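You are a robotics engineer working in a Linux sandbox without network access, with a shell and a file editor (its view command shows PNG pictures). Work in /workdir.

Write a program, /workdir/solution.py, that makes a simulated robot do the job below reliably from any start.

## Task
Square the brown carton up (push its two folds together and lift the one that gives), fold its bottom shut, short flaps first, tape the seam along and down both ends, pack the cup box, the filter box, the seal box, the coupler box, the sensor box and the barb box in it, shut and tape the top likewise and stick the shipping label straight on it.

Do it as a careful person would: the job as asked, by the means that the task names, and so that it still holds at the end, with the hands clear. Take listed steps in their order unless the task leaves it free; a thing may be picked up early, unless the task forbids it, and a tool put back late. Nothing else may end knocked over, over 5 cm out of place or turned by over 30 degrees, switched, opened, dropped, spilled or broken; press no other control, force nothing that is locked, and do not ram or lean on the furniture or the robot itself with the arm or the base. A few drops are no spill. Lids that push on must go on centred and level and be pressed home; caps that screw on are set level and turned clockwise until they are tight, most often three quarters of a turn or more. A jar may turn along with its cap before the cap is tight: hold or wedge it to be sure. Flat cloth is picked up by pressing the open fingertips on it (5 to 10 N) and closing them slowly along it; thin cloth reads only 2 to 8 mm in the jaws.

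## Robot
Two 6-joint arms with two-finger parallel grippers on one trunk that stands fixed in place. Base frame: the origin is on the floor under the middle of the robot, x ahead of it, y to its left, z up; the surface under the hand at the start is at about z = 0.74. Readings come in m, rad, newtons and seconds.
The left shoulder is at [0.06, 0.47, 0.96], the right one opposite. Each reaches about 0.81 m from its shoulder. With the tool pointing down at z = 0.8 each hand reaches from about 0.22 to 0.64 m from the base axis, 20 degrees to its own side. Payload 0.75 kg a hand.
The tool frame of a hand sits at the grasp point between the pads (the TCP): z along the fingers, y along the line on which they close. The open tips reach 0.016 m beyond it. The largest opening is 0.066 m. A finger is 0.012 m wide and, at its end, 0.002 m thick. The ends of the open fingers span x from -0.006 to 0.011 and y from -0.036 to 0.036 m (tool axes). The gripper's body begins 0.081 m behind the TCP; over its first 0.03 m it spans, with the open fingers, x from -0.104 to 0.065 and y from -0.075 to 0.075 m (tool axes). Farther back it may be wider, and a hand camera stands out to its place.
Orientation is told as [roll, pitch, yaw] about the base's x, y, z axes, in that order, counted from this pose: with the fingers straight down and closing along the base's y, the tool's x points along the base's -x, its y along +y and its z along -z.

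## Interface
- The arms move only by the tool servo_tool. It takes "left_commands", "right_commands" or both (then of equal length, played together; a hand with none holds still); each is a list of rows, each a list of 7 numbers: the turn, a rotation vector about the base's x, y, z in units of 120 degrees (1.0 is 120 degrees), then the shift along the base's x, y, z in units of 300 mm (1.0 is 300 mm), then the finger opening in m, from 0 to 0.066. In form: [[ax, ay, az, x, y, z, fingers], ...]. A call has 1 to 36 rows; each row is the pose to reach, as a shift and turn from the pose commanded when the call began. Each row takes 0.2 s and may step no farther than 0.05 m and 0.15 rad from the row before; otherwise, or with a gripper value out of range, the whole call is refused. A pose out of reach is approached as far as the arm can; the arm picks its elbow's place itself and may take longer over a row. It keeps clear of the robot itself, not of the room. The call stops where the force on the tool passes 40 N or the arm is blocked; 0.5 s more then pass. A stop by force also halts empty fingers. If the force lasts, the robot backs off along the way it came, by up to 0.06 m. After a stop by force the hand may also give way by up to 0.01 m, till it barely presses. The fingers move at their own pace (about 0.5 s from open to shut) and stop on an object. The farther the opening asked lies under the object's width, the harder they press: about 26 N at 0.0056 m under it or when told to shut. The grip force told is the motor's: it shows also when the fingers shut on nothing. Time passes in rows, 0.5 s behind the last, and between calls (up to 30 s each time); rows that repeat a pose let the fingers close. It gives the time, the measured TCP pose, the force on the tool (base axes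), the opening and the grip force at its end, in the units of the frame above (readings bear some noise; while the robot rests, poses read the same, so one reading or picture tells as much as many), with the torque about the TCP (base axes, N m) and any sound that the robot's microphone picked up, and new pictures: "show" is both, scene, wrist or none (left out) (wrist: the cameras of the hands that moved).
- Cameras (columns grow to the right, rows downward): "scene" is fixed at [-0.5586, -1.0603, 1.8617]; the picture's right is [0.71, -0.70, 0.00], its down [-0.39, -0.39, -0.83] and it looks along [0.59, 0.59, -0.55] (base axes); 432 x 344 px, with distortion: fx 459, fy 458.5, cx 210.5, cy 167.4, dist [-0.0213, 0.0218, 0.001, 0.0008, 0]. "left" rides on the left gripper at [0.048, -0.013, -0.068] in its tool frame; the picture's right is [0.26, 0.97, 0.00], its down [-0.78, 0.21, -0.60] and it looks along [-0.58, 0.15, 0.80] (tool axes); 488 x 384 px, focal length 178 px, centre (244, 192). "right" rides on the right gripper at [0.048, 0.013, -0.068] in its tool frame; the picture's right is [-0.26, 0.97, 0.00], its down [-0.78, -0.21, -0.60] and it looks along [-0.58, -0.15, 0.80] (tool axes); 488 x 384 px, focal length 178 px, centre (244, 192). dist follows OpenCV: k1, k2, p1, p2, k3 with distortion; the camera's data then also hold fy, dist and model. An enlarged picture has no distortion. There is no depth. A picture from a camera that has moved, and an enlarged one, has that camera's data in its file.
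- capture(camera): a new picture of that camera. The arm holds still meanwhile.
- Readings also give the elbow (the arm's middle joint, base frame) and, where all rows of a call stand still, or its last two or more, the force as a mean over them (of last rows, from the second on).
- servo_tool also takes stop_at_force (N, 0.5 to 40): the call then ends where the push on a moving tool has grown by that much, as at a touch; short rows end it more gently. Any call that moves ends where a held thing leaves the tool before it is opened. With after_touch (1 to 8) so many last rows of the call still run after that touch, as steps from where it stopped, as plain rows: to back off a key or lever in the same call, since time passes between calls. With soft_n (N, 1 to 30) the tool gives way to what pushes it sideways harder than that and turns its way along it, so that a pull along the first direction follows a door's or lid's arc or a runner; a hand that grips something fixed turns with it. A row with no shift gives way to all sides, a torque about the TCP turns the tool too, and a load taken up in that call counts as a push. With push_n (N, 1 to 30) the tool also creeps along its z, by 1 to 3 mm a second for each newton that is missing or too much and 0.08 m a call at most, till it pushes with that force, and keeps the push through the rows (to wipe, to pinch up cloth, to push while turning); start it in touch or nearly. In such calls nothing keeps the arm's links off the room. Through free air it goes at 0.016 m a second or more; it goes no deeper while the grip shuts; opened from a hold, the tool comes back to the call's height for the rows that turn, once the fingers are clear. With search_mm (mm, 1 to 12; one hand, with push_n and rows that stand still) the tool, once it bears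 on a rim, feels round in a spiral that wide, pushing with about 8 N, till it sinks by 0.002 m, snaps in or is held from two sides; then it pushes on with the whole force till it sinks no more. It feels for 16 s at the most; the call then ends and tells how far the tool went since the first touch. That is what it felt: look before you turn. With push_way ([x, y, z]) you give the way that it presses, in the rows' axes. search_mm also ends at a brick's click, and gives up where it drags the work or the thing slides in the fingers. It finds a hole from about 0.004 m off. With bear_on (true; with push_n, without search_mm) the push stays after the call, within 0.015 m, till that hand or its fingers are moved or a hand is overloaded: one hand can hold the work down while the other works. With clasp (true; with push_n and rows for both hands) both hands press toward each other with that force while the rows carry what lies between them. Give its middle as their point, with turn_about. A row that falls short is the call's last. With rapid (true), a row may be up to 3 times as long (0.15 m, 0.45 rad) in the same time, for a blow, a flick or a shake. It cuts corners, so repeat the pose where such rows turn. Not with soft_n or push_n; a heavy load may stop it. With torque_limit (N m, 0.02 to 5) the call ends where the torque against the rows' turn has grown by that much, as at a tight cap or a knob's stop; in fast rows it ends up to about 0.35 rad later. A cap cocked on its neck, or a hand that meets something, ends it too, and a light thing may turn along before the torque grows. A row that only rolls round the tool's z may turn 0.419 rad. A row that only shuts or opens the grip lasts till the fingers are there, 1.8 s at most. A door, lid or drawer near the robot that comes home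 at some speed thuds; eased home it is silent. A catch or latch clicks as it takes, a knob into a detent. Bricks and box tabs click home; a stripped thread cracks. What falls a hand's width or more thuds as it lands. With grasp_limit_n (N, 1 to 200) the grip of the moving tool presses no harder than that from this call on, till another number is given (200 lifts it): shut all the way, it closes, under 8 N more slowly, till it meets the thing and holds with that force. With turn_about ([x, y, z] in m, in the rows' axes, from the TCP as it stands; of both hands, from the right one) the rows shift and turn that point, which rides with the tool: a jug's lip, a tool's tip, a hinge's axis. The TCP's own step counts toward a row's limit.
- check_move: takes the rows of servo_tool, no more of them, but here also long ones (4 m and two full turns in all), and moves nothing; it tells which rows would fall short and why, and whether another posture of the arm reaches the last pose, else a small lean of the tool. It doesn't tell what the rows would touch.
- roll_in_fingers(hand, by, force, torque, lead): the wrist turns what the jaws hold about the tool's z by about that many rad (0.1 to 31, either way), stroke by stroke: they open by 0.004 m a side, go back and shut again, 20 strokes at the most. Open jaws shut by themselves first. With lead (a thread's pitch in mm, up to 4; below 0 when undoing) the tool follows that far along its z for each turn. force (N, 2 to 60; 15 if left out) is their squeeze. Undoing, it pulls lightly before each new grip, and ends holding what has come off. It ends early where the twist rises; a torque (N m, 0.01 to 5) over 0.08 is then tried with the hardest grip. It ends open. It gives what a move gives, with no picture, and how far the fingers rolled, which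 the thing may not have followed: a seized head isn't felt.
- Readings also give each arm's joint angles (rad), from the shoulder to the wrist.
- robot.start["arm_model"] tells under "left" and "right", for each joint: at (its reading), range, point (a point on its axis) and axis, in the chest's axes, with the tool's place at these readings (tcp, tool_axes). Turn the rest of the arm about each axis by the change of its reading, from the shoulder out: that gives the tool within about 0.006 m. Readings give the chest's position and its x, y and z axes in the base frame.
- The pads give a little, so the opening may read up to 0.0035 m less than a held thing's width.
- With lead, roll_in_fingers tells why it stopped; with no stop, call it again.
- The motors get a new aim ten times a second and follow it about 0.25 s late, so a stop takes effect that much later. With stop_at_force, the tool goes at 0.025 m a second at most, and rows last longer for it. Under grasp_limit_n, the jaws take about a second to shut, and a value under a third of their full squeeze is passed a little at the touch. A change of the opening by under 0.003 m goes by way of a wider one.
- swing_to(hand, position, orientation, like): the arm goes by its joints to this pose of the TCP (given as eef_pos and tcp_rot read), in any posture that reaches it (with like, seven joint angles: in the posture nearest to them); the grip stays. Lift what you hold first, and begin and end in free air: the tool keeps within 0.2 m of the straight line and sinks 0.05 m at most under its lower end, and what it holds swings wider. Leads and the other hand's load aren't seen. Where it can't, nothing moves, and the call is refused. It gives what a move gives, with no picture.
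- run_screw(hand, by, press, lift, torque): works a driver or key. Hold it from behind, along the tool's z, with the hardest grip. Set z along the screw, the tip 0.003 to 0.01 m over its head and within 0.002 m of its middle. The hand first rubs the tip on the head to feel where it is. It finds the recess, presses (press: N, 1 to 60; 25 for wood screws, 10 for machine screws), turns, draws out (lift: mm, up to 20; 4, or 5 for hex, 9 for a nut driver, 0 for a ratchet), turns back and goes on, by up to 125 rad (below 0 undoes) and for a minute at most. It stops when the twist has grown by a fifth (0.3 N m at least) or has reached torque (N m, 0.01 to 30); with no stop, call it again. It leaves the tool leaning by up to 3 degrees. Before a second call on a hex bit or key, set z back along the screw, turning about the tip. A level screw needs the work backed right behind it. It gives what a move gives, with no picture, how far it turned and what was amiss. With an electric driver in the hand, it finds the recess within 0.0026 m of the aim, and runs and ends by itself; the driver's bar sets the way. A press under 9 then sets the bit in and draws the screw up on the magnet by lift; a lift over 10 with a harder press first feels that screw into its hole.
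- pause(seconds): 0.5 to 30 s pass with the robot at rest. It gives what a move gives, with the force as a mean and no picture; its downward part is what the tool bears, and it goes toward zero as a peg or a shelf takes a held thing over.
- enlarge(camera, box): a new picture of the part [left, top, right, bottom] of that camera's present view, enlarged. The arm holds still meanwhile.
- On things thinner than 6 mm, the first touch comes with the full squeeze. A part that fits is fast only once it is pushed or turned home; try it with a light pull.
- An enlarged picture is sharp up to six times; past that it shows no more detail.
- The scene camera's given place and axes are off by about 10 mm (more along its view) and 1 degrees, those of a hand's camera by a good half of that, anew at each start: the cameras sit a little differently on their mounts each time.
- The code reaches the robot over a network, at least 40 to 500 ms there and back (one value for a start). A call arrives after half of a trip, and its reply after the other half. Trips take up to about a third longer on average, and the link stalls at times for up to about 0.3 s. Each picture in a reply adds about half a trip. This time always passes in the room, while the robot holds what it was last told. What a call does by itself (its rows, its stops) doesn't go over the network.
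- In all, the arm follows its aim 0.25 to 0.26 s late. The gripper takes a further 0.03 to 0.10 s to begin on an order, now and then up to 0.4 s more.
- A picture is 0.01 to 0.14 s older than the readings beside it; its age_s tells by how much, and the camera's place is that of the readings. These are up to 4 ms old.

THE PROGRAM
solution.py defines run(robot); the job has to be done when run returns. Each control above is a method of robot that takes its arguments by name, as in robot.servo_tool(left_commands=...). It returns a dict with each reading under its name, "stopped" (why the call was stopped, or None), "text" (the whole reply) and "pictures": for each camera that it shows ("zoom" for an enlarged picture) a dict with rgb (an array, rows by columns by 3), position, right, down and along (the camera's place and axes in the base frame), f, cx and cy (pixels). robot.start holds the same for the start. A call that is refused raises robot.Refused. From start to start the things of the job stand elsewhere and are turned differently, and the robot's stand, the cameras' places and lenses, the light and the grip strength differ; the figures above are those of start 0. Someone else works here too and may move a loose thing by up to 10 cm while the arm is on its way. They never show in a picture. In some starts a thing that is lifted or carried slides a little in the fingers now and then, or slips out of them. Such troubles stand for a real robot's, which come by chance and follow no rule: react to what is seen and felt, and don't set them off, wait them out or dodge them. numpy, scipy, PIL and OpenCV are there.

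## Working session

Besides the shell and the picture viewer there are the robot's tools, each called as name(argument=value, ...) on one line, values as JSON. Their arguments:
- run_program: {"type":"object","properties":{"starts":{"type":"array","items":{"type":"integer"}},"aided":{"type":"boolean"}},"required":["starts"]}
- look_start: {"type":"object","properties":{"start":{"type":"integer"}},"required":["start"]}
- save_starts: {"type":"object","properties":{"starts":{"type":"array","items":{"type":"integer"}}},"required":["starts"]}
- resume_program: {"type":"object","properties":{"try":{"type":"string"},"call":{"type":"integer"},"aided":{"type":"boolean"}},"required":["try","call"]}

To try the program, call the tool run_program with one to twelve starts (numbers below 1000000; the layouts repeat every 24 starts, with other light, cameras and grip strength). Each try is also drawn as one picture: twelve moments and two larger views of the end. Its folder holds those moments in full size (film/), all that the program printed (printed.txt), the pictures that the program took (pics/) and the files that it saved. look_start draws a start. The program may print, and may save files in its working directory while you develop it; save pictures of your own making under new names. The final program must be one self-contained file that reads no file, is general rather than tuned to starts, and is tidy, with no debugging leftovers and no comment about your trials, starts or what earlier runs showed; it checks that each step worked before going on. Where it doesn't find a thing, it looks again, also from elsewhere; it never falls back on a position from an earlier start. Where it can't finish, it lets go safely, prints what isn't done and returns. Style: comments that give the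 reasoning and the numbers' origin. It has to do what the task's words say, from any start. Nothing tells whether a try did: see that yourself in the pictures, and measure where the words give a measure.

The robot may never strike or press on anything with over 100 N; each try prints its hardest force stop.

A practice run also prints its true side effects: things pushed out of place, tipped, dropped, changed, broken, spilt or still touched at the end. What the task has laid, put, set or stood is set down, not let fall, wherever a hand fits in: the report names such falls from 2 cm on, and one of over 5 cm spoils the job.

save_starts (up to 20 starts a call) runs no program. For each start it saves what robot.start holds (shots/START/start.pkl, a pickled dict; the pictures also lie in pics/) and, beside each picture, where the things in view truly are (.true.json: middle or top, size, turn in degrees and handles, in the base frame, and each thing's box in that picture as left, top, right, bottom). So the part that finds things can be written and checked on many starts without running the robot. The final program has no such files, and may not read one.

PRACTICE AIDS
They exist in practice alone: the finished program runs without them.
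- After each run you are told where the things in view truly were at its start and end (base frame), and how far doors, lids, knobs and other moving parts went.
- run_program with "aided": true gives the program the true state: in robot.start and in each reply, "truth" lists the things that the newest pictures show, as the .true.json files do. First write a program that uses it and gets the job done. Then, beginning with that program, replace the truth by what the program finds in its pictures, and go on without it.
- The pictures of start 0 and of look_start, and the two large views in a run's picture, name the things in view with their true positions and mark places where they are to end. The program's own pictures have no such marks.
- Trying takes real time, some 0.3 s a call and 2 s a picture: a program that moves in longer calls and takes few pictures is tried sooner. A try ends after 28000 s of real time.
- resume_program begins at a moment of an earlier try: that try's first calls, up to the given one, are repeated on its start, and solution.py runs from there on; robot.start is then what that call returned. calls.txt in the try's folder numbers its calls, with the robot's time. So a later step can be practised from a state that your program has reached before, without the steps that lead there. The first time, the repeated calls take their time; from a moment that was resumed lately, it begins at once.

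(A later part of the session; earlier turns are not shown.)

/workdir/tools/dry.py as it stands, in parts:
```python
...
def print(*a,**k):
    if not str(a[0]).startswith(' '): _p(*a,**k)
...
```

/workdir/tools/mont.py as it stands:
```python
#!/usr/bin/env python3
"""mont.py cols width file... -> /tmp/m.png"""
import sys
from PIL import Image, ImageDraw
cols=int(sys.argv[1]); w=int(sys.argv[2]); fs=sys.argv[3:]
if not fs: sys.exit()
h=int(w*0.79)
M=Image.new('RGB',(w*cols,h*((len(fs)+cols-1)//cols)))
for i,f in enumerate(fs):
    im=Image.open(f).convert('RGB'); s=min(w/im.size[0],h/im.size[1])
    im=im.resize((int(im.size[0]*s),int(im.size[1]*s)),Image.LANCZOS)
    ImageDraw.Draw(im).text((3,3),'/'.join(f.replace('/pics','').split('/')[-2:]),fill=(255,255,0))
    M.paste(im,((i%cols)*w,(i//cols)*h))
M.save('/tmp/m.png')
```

```bash
cd /workdir && R=runs/102_start1023; awk '$1+0>=96 && $1+0<=140' $R/calls.txt | cut -c1-60 | tr '\n' ';'; echo; echo; awk '$1+0>=90 && $1+0<=130' runs/102_start1024/calls.txt | cut -c1-60 | tr '\n' ';'; P=$R/pics; python3 tools/mont.py 4 420 $P/096_left.png $P/097_right.png $P/120_left.png $P/121_right.png $P/133_left.png $P/134_right.png $P/144_left.png $P/145_right.png; sed -n 440,865p solution.py
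```

```text
96 191.0 s capture;97 191.2 s capture;98 195.5 s servo_tool;99 198.4 s servo_tool;100 199.8 s servo_tool;101 201.0 s servo_tool;102 202.9 s servo_tool;103 207.6 s servo_tool;104 208.4 s swing_to;105 209.3 s swing_to;106 212.9 s servo_tool;107 213.1 s capture;108 213.3 s capture;109 217.4 s servo_tool;110 220.3 s servo_tool;111 228.8 s servo_tool;112 232.6 s servo_tool;113 236.3 s servo_tool;114 242.4 s servo_tool;115 245.2 s servo_tool;116 245.3 s capture;117 245.6 s capture;118 247.4 s servo_tool;119 247.6 s capture;120 247.8 s capture;121 253.7 s servo_tool;122 255.2 s servo_tool;123 257.5 s servo_tool;124 263.4 s servo_tool;125 265.6 s servo_tool;126 267.9 s servo_tool;127 272.9 s servo_tool;128 273.1 s capture;129 273.3 s capture;130 275.2 s servo_tool;131 275.3 s capture;132 275.6 s capture;133 279.1 s servo_tool;134 280.3 s servo_tool;135 281.8 s servo_tool;136 287.3 s servo_tool;137 288.8 s servo_tool;138 290.2 s servo_tool;139 294.3 s servo_tool;140 294.4 s capture;

90 171.1 s servo_tool;91 173.0 s servo_tool;92 181.0 s servo_tool;93 182.7 s servo_tool;94 186.0 s servo_tool;95 192.7 s servo_tool;96 192.8 s capture;97 193.1 s capture;98 197.3 s servo_tool;99 200.2 s servo_tool;100 208.3 s servo_tool;101 212.2 s servo_tool;102 215.9 s servo_tool;103 222.1 s servo_tool;104 225.6 s servo_tool;105 225.7 s capture;106 226.0 s capture;107 227.7 s servo_tool;108 227.9 s capture;109 228.2 s capture;110 234.3 s servo_tool;111 235.8 s servo_tool;112 238.1 s servo_tool;113 244.0 s servo_tool;114 246.3 s servo_tool;115 248.6 s servo_tool;116 254.1 s servo_tool;117 254.2 s capture;118 254.5 s capture;119 256.5 s servo_tool;120 256.6 s capture;121 256.9 s capture;122 260.7 s servo_tool;123 262.2 s servo_tool;124 263.7 s servo_tool;125 269.2 s servo_tool;126 270.7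 s servo_tool;127 272.2 s servo_tool;128 276.1 s servo_tool;129 276.2 s capture;130 276.5 s capture;    [.2, .3, 1.6, -2, -.9, -2.4], [1.1, 0, 1.7, 2.5, -1.1, -2.7], [.3, -.1, 1.6, -.1, 1.4, .3]])
# What is to be expected of the six joint offsets (rad) and the camera's shift (m) and turn (rad).
DOUBT = np.array([.035, .012, .012, .045, .045, .045] + [.004] * 3 + [.005] * 3)


class View:
    """A picture from a hand's camera."""

    def __init__(self, arm, picture):
        self.arm, self.reading, self.rgb = arm, arm.reading, picture['rgb']
        self.f, self.centre = picture['f'], np.array([picture['cx'], picture['cy']]) - 0.5
        p, R = arm.chain(self.reading)[:2]
        self.seat = R.T @ (picture['position'] - p)
        self.seat_axes = R.T @ np.column_stack([picture[way] for way in ('right', 'down', 'along')])
        self.locate()
        p, R = arm.now()[:2]
        self.clear = np.ones(self.rgb.shape[:2], np.uint8)  # where the fingers hide nothing
        for side in (1, -1):
            corners = self.project(p + (FINGER + [0, arm.gap / 2, 0]) * [1, side, 1] @ R.T)
            cv2.fillConvexPoly(self.clear, cv2.convexHull(corners.astype(np.int32)), 0)

    def locate(self):
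        arm = self.arm
        p, R = arm.chain(self.reading + arm.offset)[:2]
        self.origin = p + R @ (self.seat + arm.mount[:3])
        self.axes = R @ Rotation.from_rotvec(arm.mount[3:]).as_matrix() @ self.seat_axes

    def project(self, points):
        seen = (points - self.origin) @ self.axes
        return self.centre + self.f * seen[..., :2] / np.maximum(seen[..., 2:], 0.004)


def features(view):
    """Rays (in camera axes) to the distinct spots of a picture, and their RootSIFT descriptors."""
    grey = cv2.cvtColor(view.rgb, cv2.COLOR_RGB2GRAY)
    grey = cv2.convertScaleAbs(grey, alpha=220 / np.percentile(grey, 98))
    spots, looks = cv2.SIFT_create(800, contrastThreshold=0.025).detectAndCompute(
        grey, cv2.erode(view.clear, np.ones((15, 15))))
    if len(spots) < 2:
        return np.tile(UP, (2, 1)), np.zeros((2, 128))
    # SIFT doubles the picture, which shifts its spots by a quarter of a pixel.
    across = (np.array([spot.pt for spot in spots]) - 0.25 - view.centre) / view.f
    return unit(np.c_[across, np.ones(len(spots))]), np.sqrt(looks / looks.sum(1, keepdims=True))


def calibrate(arms, views):
    """Sets the joint offsets and camera mounts so that all rays to one and the same spot meet.

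    The shoulders' known places and the links' lengths give the frame and the scale.
    Returns the largest doubt (rad) that is left in a joint offset.
    """
    found = [features(view) for view in views]
    matches = []
    for i, (rays, looks) in enumerate(found):
        for j, (other_rays, other_looks) in enumerate(found[:i]):
            distance = 1 - looks @ other_looks.T
            best = distance.argmin(1)
            nearest, second = np.partition(distance, 1, axis=1)[:, :2].T
            good = (nearest < 0.6 * second) & (distance.argmin(0)[best] == np.arange(len(best)))
            matches += [(i, j, rays[k], other_rays[best[k]]) for k in np.flatnonzero(good)]
    if len(matches) < 200:
        return np.inf
    i, j, rays, other_rays = map(np.array, zip(*matches))

    def misses(x):
        for arm, values in zip(arms, x.reshape(2, 12) * DOUBT):
            arm.offset, arm.mount = values[:6], values[6:]
        for view in views:
            view.locate()
        origins, turns = np.array([v.origin for v in views]), np.array([v.axes for v in views])
        a, b = np.einsum('nij,nj->ni', turns[i], rays), np.einsum('nij,nj->ni', turns[j], other_rays)
        base = origins[i] - origins[j]
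        across_a, across_b = np.cross(base, a), np.cross(base, b)
        return views[0].f * (across_a * b).sum(1) / np.sqrt((across_a ** 2 + across_b ** 2).sum(1))

    x = np.zeros(24)
    for tolerance in np.geomspace(12, 0.5, 16):  # in pixels; false matches drop out as it narrows
        miss = misses(x)
        slope = np.column_stack([misses(x + nudge) - miss for nudge in 1e-3 * np.eye(24)]) / 1e-3
        step = np.zeros(24)
        for _ in range(4):
            weight = 1 / (tolerance * (1 + ((miss + slope @ step) / tolerance) ** 2)) ** 2
            normal = slope.T * weight @ slope + np.eye(24)
            step = -np.linalg.solve(normal, slope.T * weight @ miss + x)
        x += step
    misses(x)
    return (np.sqrt(np.diag(np.linalg.inv(normal))).reshape(2, 12) * DOUBT)[:, :5].max()


# ---------------------------------------------------------------- finding things

# Hue (degrees in the plane of red less green and green less blue), and the saturations between
# which a pixel goes from not having the colour to having it.
HUES = {'card': (49, .02, .085), 'carton': (49, .02, .085), 'tape': (49, .1, .2), 'red': (3, .08, .2),
        'yellow': (77, .1, .2), 'green': (170, .09, .15), 'blue': (249, .15, .22)}
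BOXES = {'cup': 'green', 'filter': 'white', 'seal': 'black', 'coupler': 'blue', 'sensor': 'red',
         'barb': 'yellow'}


def grey_of(views):
    """The typical colour of what is bright and pale, mostly the table."""
    pixels = np.concatenate([view.rgb[view.clear > 0][::17] for view in views]).astype(float)
    return np.median(pixels[(pixels.min(1) > 0.7 * pixels.max(1)) & (pixels.max(1) > 80)], axis=0)


def evidence(view, colour):
    """For each pixel: how far it has the colour, times its say; and its say."""
    r, g, b = cv2.split(((view.rgb + 1.0) / view.arm.grey).astype(np.float32))
    light = (r + g + b) / 3
    chroma = (r - g + 1j * (g - b)) / (3 * light + 0.03)
    say = view.clear

    def disc(width):
        size = 1 + 2 * round(width / 2 * view.f / max(0.1, view.origin[2] - TABLE - 0.04))
        return cv2.getStructuringElement(cv2.MORPH_ELLIPSE, (size, size))

    if colour == 'black':
        has = ramp(light, [.36, .58], [1, 0]) * ramp(abs(chroma), [.05, .11], [1, 0])
    elif colour == 'white':  # in light or shade, the table has about 0.7 of a white thing's brightness
        brightest = np.maximum(cv2.dilate(cv2.blur(light, (3, 3)), disc(0.04)), 0.8)
        has = ramp(light / brightest, [.7, .9], [0, 1]) * ramp(abs(chroma), [.04, .09], [1, 0])
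    else:
        hue, faint, full = HUES[colour]
        chroma = chroma * np.exp(-1j * np.radians(hue))
        has = ramp(chroma.real, [faint, full], [0, 1]) * ramp(abs(np.angle(chroma, deg=True)), [16, 28], [1, 0])
        has = has * ramp(light, [.12, .2], [0, 1])
        if colour in ('carton', 'tape'):  # what these surround belongs to them: packed boxes, the roll's hub
            has[ndimage.binary_fill_holes(has > 0.5) & (has <= 0.5)] = 1
        coloured = ramp(abs(chroma), [.1, .16], [0, 1]) * ramp(light, [.12, .2], [0, 1])
        # Dark grey has little say, as it may be an arm in front of the thing.
        say = say * np.maximum.reduce([has, coloured, ramp(light, [.3, .6], [.05, 1])])
    if colour in BOXES.values():  # lettering, some 10 mm high, is no hole in a thing: fill it in
        has = cv2.morphologyEx(has, cv2.MORPH_CLOSE, disc(0.011))
    return np.dstack([has * say, say]).astype(np.float32)


def contrast(faces, views, maps):
    """How much more of a colour lies within the outline of these faces than in a rim round it."""
    sums = np.zeros((2, 2))
    for view, layers in zip(views, maps):
        outlines = [view.project(face) for face in faces]
        corners = np.concatenate(outlines)
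        low = np.maximum(corners.min(0) - 6, 0).astype(int)
        high = np.clip(corners.max(0) + 7, low, layers.shape[1::-1]).astype(int)
        part = layers[low[1]:high[1], low[0]:high[0]]
        if part.size:
            inside = np.zeros(part.shape[:2], np.uint8)
            for outline in outlines:
                cv2.fillConvexPoly(inside, ((outline - low) * 16).astype(np.int32), 1, cv2.LINE_8, 4)
            rim = cv2.dilate(inside, np.ones((9, 9), np.uint8)) - inside
            for total, mask in zip(sums, (inside, rim)):
                total += np.array(cv2.mean(part, mask)[:2]) * cv2.countNonZero(mask)
    # The constants count against a place of which hardly anything is seen.
    return sums[0, 0] / (sums[0, 1] + 60) - (sums[1, 0] + 20) / (sums[1, 1] + 20)


def find(views, colour, shape, guess, pitch, span=0):
    """Fits the outline of shape(*values) to a colour. Returns the values and their contrast.

    The best few points of a grid of this pitch, which reaches span either way, are refined.
    """
    maps = [evidence(view, colour) for view in views]
    guess, pitch = np.array(guess, float), np.array(pitch, float)

    def misfit(x):
        return -contrast(shape(*(guess + x * pitch)), views, maps)

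    def refine(x, size):
        simplex = np.vstack([x, x + size * np.eye(len(x))])
        return minimize(misfit, x, method='Nelder-Mead',
                        options={'initial_simplex': simplex, 'xatol': abs(size) / 20, 'fatol': 1}).x

    counts = np.round(span / pitch).astype(int)
    grid = np.array(list(itertools.product(*(range(-n, n + 1) for n in counts))), float)
    best = min((refine(x, 0.7) for x in sorted(grid, key=misfit)[:4]), key=misfit)
    best = refine(refine(best, -0.5), 0.2)
    return guess + best * pitch, -misfit(best)


def table_edge(views):
    """The table's near edge as (x at y = 0, slope): the line with the darker floor all along it."""
    y = np.linspace(-0.5, 0.6, 56)

    def step(line):
        points = np.c_[line[0] + line[1] * y, y, np.full_like(y, TABLE)]
        ratios = []
        for view in views:
            u, v = view.project(np.array([points - 0.008 * EX, points + 0.008 * EX])).round().astype(int).T
            seen = ((u >= 0) & (u < view.clear.shape[1]) & (v >= 0) & (v < view.clear.shape[0])).all(1)
            u, v = u[seen], v[seen]
            light = view.rgb[v, u].sum(2)[view.clear[v, u].all(1)] + 60.0
            ratios += list(np.clip(light[:, 1] / light[:, 0] - 1, -0.3, 0.3))
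        return sum(ratios) / (len(ratios) + 20)

    return max(itertools.product(np.arange(0.17, 0.48, 0.005), np.arange(-0.2, 0.21, 0.02)), key=step)


def prism(outline, low, high):
    """The faces of an upright prism."""
    top, bottom = (np.c_[outline, np.full(len(outline), z)] for z in (high, low))
    return [top] + [np.array([top[i - 1], top[i], bottom[i], bottom[i - 1]]) for i in range(len(top))]


def oblong(length, width):
    return np.array([[1, 1], [-1, 1], [-1, -1], [1, -1]]) * [length / 2, width / 2]


def placed(faces, x, y, yaw):
    R = yawed(yaw)
    return [face @ R.T + [x, y, 0] for face in faces]


# ---------------------------------------------------------------- the things of the job

# Sizes are those measured on the things themselves; their places are always looked for.
# The carton: half its length and width between the walls' middles, half the card's thickness,
# and a flap's length. The short flaps hinge a little below the rim, to lie under the long ones.
HALF_LENGTH, HALF_WIDTH, SKIN, FLAP, SHORT_DROP = 0.1115, 0.0815, 0.002, 0.08, 0.0055
END = HALF_LENGTH + SKIN
UPRIGHT = TABLE + 0.096          # height of the rim when it stands on its shut bottom
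UPSIDE_DOWN = UPRIGHT + 0.0805   # and when it stands on its open top flaps

BOX = np.array([0.056, 0.04, 0.035])
LABEL_LENGTH, LABEL_WIDTH = 0.114, 0.076
BOARD, FEEDER = TABLE + 0.008, TABLE + 0.075  # the heights at which the boxes and the label lie

# The tape gun, from the middle of its roller: x toward the nose, y toward the blade's side,
# z up as it lies. It is held by the front of its handle, near its centre of gravity.
ROLLER, GUN_LEVEL, GUN_WEIGHT = 0.012, TABLE + 0.029, 3.45
GUN_GRIP, GUN_MIDDLE, GUN_ROLL = np.array([[-.183, .034, -.01], [-.125, .045, 0], [-.107, .058, 0]])
GUN_HANDLE = np.array([-.2325, .034, 0])
GUN_HUB = np.array([-.13, .058, .0235])  # the part of it that the hand's camera sees
GUN_IN_HAND = np.diag([1.0, -1.0, -1.0])
RING = np.c_[cos(np.arange(0, 360, 10)), sin(np.arange(0, 360, 10))]
GUN_RED = (prism(oblong(0.13, 0.021) + GUN_HANDLE[:2], -0.013, 0.013)
           + prism(0.037 * RING + GUN_ROLL[:2], 0, 0.0235)[:1])
GUN_TAPE = prism(0.0565 * RING + GUN_ROLL[:2], -0.024, 0.024)
GUN_HULL = np.array([[x, y, z] for x, y in ((.012, -.012), (.012, .03), (-.107, .115), (-.3, .034))
                     for z in (-.029, .029)])


class Stand:
    """Where the carton stands.

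    s runs along the seam toward the left arm, n across it away from the robot, z up from the rim.
    A flap's angle is 0 when it stands straight up and 90 when it is shut.
    """

    def __init__(self, x, y, azimuth, rim):
        self.spot, self.rim = np.array([x, y, azimuth]), rim
        self.s = yawed(azimuth)[:, 0]
        self.n = np.cross(self.s, UP)

    def way(self, s, n, z=0.0):
        return s * self.s + n * self.n + z * UP

    def at(self, s, n, z=0.0):
        return np.r_[self.spot[:2], self.rim] + self.way(s, n, z)

    def local(self, point):
        return (point - self.at(0, 0)) @ np.column_stack([self.s, self.n, UP])

    def toward(self, spot, t):
        return Stand(*(self.spot + t * (spot - self.spot)), self.rim)

    def leaning(self, to_s, to_n, x):
        """Tool axes that point down with the wrist leaning by these angles along s and n."""
        return axes(-self.way(sin(to_s) / cos(to_s), sin(to_n) / cos(to_n), 1), x)

    def on_short(self, end, angle, out, off=0.0, n=0.0):
        """A point this far out from the crease of a short flap, and off its outer side."""
        return self.at(end * (HALF_LENGTH - out * sin(angle) + off * cos(angle)), n,
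                       out * cos(angle) + off * sin(angle) - SHORT_DROP)

    def on_long(self, side, angle, out, off=0.0, s=0.0):
        return self.at(s, side * (HALF_WIDTH - out * sin(angle) + off * cos(angle)),
                       out * cos(angle) + off * sin(angle))

    def faces(self, short, long):
        faces = placed(prism(oblong(2 * END, 2 * (HALF_WIDTH + SKIN)), TABLE, self.rim), *self.spot)
        corners = ((0, 1), (0, -1), (FLAP, -1), (FLAP, 1))
        for k in (1, -1):
            faces.append(np.array([self.on_short(k, short, out, 0, i * (HALF_WIDTH - SKIN)) for out, i in corners]))
            faces.append(np.array([self.on_long(k, long, out, 0, i * HALF_LENGTH) for out, i in corners]))
        return faces


def sleeve(x, y, azimuth, shear):
    """The carton lying on its front wall, whose middle is given; the end walls rise by shear."""
    lying = Stand(x, y, azimuth, TABLE + SKIN)
    rise = 2 * HALF_WIDTH * lying.way(-cos(shear), 0, sin(shear)) + 2 * SKIN * UP
    folds = [lying.at(END, 0), lying.at(END, 0) + rise, lying.at(-END, 0) + rise, lying.at(-END, 0)]
    half = (UPSIDE_DOWN + FLAP - TABLE) / 2 * lying.n
    return [np.array([a + half, a - half, b - half, b + half]) for a, b in zip(folds, folds[1:] + folds)]


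def small_box(colour):
    """The shape of a box on the board. Of the white one only the top stands out."""
    faces = prism(oblong(*BOX[:2]), BOARD, BOARD + BOX[2])[:1 if colour == 'white' else None]
    return lambda x, y, yaw: placed(faces, x, y, yaw)


def lying_gun(x, y, yaw):
    """The gun's red parts; x and y are those of the place where it is gripped."""
    return placed([face + [-GUN_GRIP[0], -GUN_GRIP[1], GUN_LEVEL] for face in GUN_RED], x, y, yaw)


def gun_frame(nose, down, roll):
    """The gun's axes with its nose this way, rolled by this angle from lying on its plate."""
    beside = unit(np.cross(nose, down))
    return np.column_stack([nose, beside, np.cross(nose, beside)]) @ turned(EX, roll)


def fallen_gun(views, around):
    """The middle of the handle, the nose's way and the roll, however the gun has landed; or None.

    The handle is fitted to each lump of space that is red in all views but one, in which it may be
    hidden. The outline of the roll of tape then tells which end is which, and which side is up.
    """
    def posed(faces, x, y, z, yaw, pitch, roll=0):
        G = yawed(yaw) @ turned(EY, pitch) @ turned(EX, roll)
        return [(face - GUN_HANDLE) @ G.T + [x, y, z] for face in faces]

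    steps = np.arange(-0.3, 0.3, 0.006)
    cells = np.stack(np.meshgrid(around[0] + steps, around[1] + steps, TABLE + steps[steps > 0]), -1)
    rows = cells.reshape(len(steps), -1, 3)
    red, say = sum(cv2.remap(evidence(view, 'red'), np.float32(view.project(rows)), None, cv2.INTER_LINEAR)
                   for view in views).reshape(-1, 2).T
    lumps, _ = ndimage.label(((red > 2.5) & (red > say - 1.2)).reshape(cells.shape[:3]))
    maps, best, found = [evidence(view, 'tape') for view in views], 0.9, None
    for lump in np.flatnonzero(np.bincount(lumps.ravel()) > 60)[1:]:
        (*middle, yaw, pitch), quality = find(
            views, 'red', lambda *values: posed(GUN_RED[:-1], *values), [*cells[lumps == lump].mean(0), 0, 0],
            [.015, .015, .015, 20, 20], [0, 0, 0, 80, 60])
        for way, roll in itertools.product(((yaw, pitch), (yaw + 180, -pitch)), (0, 90, -90, 180)):
            both = quality + contrast(posed(GUN_TAPE, *middle, *way, roll), views, maps)
            if both > best:
                best, found = both, (np.array(middle), yawed(way[0]) @ turned(EY, way[1])[:, 0], roll)
    return found


def seated_gun(forward, deeper, droop, pry):
    """The roller's place and the gun's axes in the hand.

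    The hub has slid by forward and deeper, the nose has sunk by droop, and the handle has pried
    the fingers apart by turning between them.
    """
    G = turned(EY, -droop) @ GUN_IN_HAND
    roller = GUN_IN_HAND @ (GUN_HUB - GUN_GRIP) + [forward, 0, deeper] - G @ GUN_HUB
    return yawed(pry) @ roller, yawed(pry) @ G


def gun_seat(view, hand, seat):
    """Measures how the gun sits in the hand, from its hub and the end of its handle."""
    *slid, droop, pry = seat
    view.clear = np.uint8(np.indices(view.clear.shape)[0] < 0.55 * len(view.clear))

    def held(points, *values):
        roller, G = seated_gun(*values, pry)
        return hand.p + (roller + points @ G.T) @ hand.R.T

    for _ in range(2):
        slid, quality = find([view], 'red', lambda *v: [held(face, *v, droop) for face in GUN_RED],
                             slid, [.005, .005], .015)
        # Glare can whiten the handle, so its end is the first sharp step in colour along it.
        a, b = (view.project(held(np.array([x, .032, .013]), *slid, angle)) for x, angle in ((-.22, 0), (-.296, 25)))
        line = np.clip(np.linspace(a, b, int(norm(b - a))), 0, np.array(view.clear.shape[::-1]) - 1)
        u, v = line.round().astype(int).T
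        colours = cv2.blur(view.rgb.astype(float), (5, 1))[v, u]
        steps = norm(colours[2:] - colours[:-2], axis=1)
        first = np.argmax(steps >= min(20, steps.max()))
        end = v[first + 1 + steps[first:first + 5].argmax()]
        droop = min(np.arange(-30, 45, 0.25), key=lambda angle: abs(
            view.project(held(np.array([-.296, .034, .012]), *slid, angle))[1] - end))
    if quality < 0.6 or abs(droop) > 20:
        raise Mishap('the tape gun has shifted in the fingers')
    return *slid, droop, pry


def taped(view, carton):
    """Whether the seam differs in tint from the card beside it, all along this arm's half of it."""
    side = view.arm.side
    stations = ([(side * s, SKIN) for s in np.arange(0, 0.101, 0.0125)]
                + [(side * END, z) for z in (-0.012, -0.022, -0.032)])
    points = np.array([[carton.at(s, n, z) for n in (-.01, .01, -.036, .036)] for s, z in stations])
    u, v = np.clip(view.project(points), 0, np.array(view.clear.shape[::-1]) - 1).round().astype(int).T
    tint = np.log(cv2.blur(view.rgb + 4.0, (5, 3))[v, u])
    difference = (tint[:2] - tint[2:]).mean(0).std(1)
    return (difference > 0.06).all()


def covered(view, middle, yaw):
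    """Whether something hides the card where a box's top should be; glare can bleach its colour."""
    top, = placed(prism(0.8 * oblong(*BOX[:2]), 0, BOARD + BOX[2])[:1], *middle[:2], yaw)
    mask = cv2.fillConvexPoly(np.zeros_like(view.clear), view.project(top).astype(np.int32), 1) & view.clear
    return mask.any() and cv2.mean(evidence(view, 'card'), mask)[0] < 0.65


def flat_label(x, y, yaw, height=FEEDER):
    return placed(prism(oblong(LABEL_LENGTH, LABEL_WIDTH), 0, height)[:1], x, y, yaw)


# ---------------------------------------------------------------- the job

# Where the fingertips go to look at a thing: ahead of it, out to the arm's own side, and up,
# as shares of the distance. The later ones serve when the thing is not found.
VANTAGES = np.array([[-.25, .7, .75], [-.15, .35, 1.05], [.1, .9, .85]])         # for the carton
ABOVE = np.array([[-.3, 0, 1], [-.5, .3, 1.7], [-.1, -.2, 1.6]])                 # for what lies flat
AROUND = np.array([[-.3, 0, 1], [-.25, .7, .75], [.1, 1, .6], [-.9, .4, .7]])    # for what has fallen
PARKED = Posture(np.array([.1, -.45, 1.9, 0, 1.5, .1]), WIDE)  # high in front of the arm's own shoulder
LABEL_SPOT = 0.0, -0.033  # s and n: lengthwise on one flap, as the poster shows it, and 12 mm from the edge
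# The label is drawn level over the feeder's edge till it is free of its backing, and only then raised.
PEEL = np.array([[-.03, 0, .003], [-.04, 0, .02]])
BESIDE_END = -END - ROLLER - 0.025, -0.03, -45  # where the gun waits to begin: s, z and lean
# Where the roller comes down on the seam (s, n), in the order tried. The hand's camera can hardly tell how
# far out the gun hangs: 9 mm are allowed for that, then more or less, as tape takes only near the seam.
LANDINGS = (-0.097, -0.009), (-0.087, -0.017), (-0.087, -0.001)
LEG = 0.045  # how far down an end the roller goes: to the middle of the wall
CREASE = 2.7  # N at the fingertips that fold a flap


def one_finger(point, R, gap, side, push=ZERO):
    """The pose that puts the fingertip which lies toward side on the point."""
    return Pose(point - R[:, 1] * np.sign(R[:, 1] @ side) * (gap / 2 + 0.001), R, gap, push)
```

View /tmp/m.png

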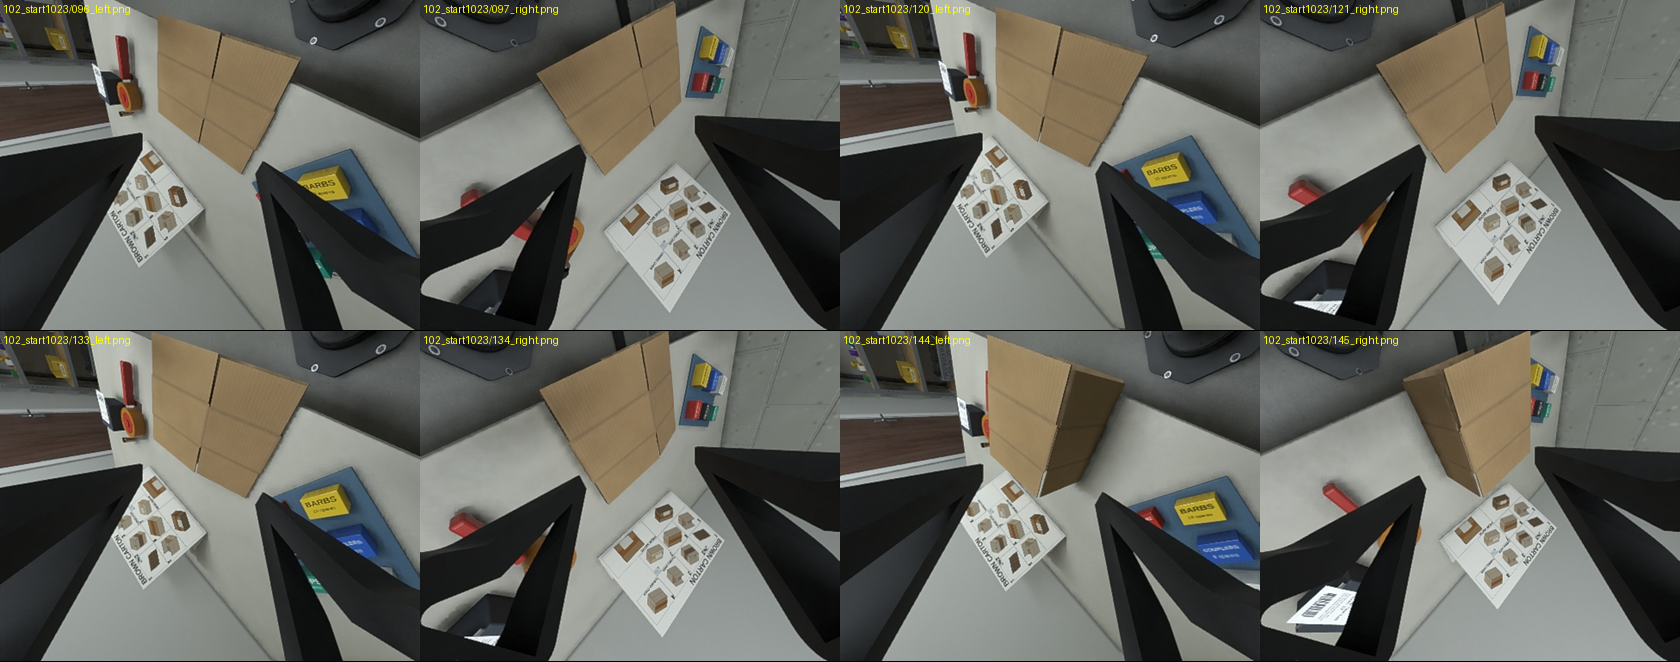

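```bash
cd /workdir && python3 - <<'EOF'
import glob
for run in sorted(glob.glob('runs/10[12]_start*')):
    seq=[];n=0
    for l in open(run+'/calls.txt'):
        w=l.split()
        if not w or not w[0].isdigit() or int(w[0])<60: continue
        if 'capture' in l:
            if n: seq.append(n)
            n=0
        elif 'servo' in l: n+=1
    print(run[-4:],[k for k in seq if k>=12])
EOF
sed -n 1542,1590p solution.py; ls runs/102_start1025/pics | grep png | sed -n 30,80p | tr '\n' ' '
```

```text
1008 [17, 26, 47, 13, 27, 46, 25]
1010 [17, 25, 47, 13, 26, 46, 25]
1012 [17, 25, 47, 13, 27, 46, 25]
1014 [17, 26, 47, 13, 27, 46, 25]
1015 [17, 26, 47, 13, 27, 46, 25]
1017 [17, 26, 47, 13, 27, 46, 25]
1019 [17, 25, 47, 13, 27, 46, 25]
1020 [17, 26, 47, 13, 27, 46, 25]
1021 [17, 26, 47, 13, 27, 46, 25]
1022 [17, 25, 47, 13, 27, 46, 25]
1027 [17, 26, 47, 13, 27, 46, 25]
1028 [17, 26, 47, 13, 27, 46, 25]
1009 [17, 26, 47, 13, 27, 46, 26]
1011 [17, 24, 47, 13, 27, 46, 25]
1013 [19, 17, 25, 47, 13, 27, 46, 26]
1016 [17, 26, 47, 13, 27, 46, 25]
1018 [17, 24, 47, 13, 27, 46, 25]
1023 [17, 25, 47, 13, 27, 46, 25]
1024 [17, 26, 47, 13, 27, 46, 25]
1025 [19, 19, 17, 26, 47, 13, 27, 46, 25]
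1026 [17, 26, 47, 13, 27, 46, 25]
1029 [17, 26, 47, 13, 27, 46, 25]
1030 [17, 25, 47, 13, 27, 46, 25]
1031 [19, 17, 25, 47, 13, 26, 46, 25]
    def start_tape(self, lean, first, lane):
        """Rolls the tape up the right end and to the middle of the seam. Tells whether it ran.

        On the end the gun leans far from the wall, which shortens the lever that pries it from the
        fingers; any farther, and its roll would meet the table.
        """
        c, right, roller = self.carton, self.right, self.roller
        wall, top, self.lane = END + ROLLER, SKIN + ROLLER, lane
        self.see_seat()
        self.move({right: [roller(-wall - 0.012, -LEG, lean), roller(-wall, -LEG, lean)]}, 0.01)
        depth = self.roll([(-wall, z, lean) for z in (-LEG, *np.linspace(-LEG, -0.007, 5))], c.s)
        self.ease()
        first += max(0, depth - 0.003)  # by the end as felt, less what the hand flexes
        self.move({right: [roller(depth - wall, 0.026, -35), roller(depth - wall, 0.026, 5)]}, 0.005)
        self.feel_pry(np.sign(self.seat[3]))
        self.move({right: [roller(first, 0.026, 5), roller(first, top, 5)]}, 0.005)
        self.heard = ''
        self.roll([(s, top, 5) for s in (first, -0.08, -0.04, 0)], -UP)
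        if self.heard.count('rip') >= 3:  # the roll rips once for every 20 mm or so
            return True
        self.ease()
        self.withdraw_gun()
        return False

    def run_tape(self):
        """Tapes from low on the right end, along the seam and down the left end, and cuts the tape."""
        c, left, right, roller = self.carton, self.left, self.right, self.roller
        wall, top = END + ROLLER, SKIN + ROLLER
        # On the lower, upright carton the gun stands steeper on both ends: its roll would meet the table
        # at the right one, and the hand the robot's platform at the left one, where the wrist is lifted too.
        flat, steep, skew = (-55, 64, 10) if c.rim < UPSIDE_DOWN else (-63, 78, 0)
        if not any(self.start_tape(flat, *landing) for landing in LANDINGS):
            raise Mishap('no tape came off the roll')
        # Half the seam holds the flaps now; the left hand makes way and steadies the carton.
        aside = Pose(c.at(0.02, 0.066, SKIN), c.leaning(25, 35, c.s), 0)
        self.move({right: roller(0, top, -20, push=-3 * UP)}, 0.006)
        self.move({left: [shifted(left.pose, up * UP, push=ZERO) for up in (0, 0.04)]}, 0.01)
        self.glide(left, [aside.p + c.way(0.06, 0.02, 0.04)], [shifted(aside, 0.02 * UP), aside])
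        self.move({left: [aside, aside._replace(push=-12 * UP)]}, 0.01, rest=2)
        depth = self.roll([(s, top, lean) for s, lean in ((0, 10), (0.04, 12), (0.08, 20), (0.102, 22))], -UP)
        top, leg = top - min(depth, 0.006), LEG + min(depth, 0.006) / 2
        self.ease()
        # The soft arm trails, so the roller goes round the edge in the air, or it would stick on it.
        self.move({right: [roller(END, top + 0.007, 30), roller(wall + 0.008, top + 0.004, 50),
                           roller(wall + 0.008, -0.008, 75, skew), roller(wall, -0.01, 78, skew)]}, 0.005)
        wall -= self.roll([(wall, z, ramp(z, [-leg, -0.01], [steep, 78]), skew)
                           for z in (-0.01, *np.linspace(-0.01, -leg, 5))], -c.s)
        self.ease()
        # Tipping the gun up brings its blade, 0.0266 m from the roller's axis, against the tape.
080_left.png 081_right.png 087_left.png 089_right.png 092_left.png 093_right.png 101_left.png 102_right.png 126_left.png 127_right.png 151_left.png 152_right.png 173_left.png 174_right.png 184_left.png 185_right.png 187_left.png 188_right.png 197_left.png 198_right.png 200_left.png 201_right.png 210_left.png 211_right.png 213_left.png 214_right.png 248_right.png 250_right.png 260_right.png 312_right.png 323_right.png 325_left.png 326_right.png 329_left.png 330_right.png 333_left.png 334_right.png 344_left.png 345_right.png 347_left.png 348_right.png 364_left.png 365_right.png 367_left.png 368_right.png 383_left.png 384_right.png 388_left.png 397_left.png 399_left.png 410_left.png 
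```

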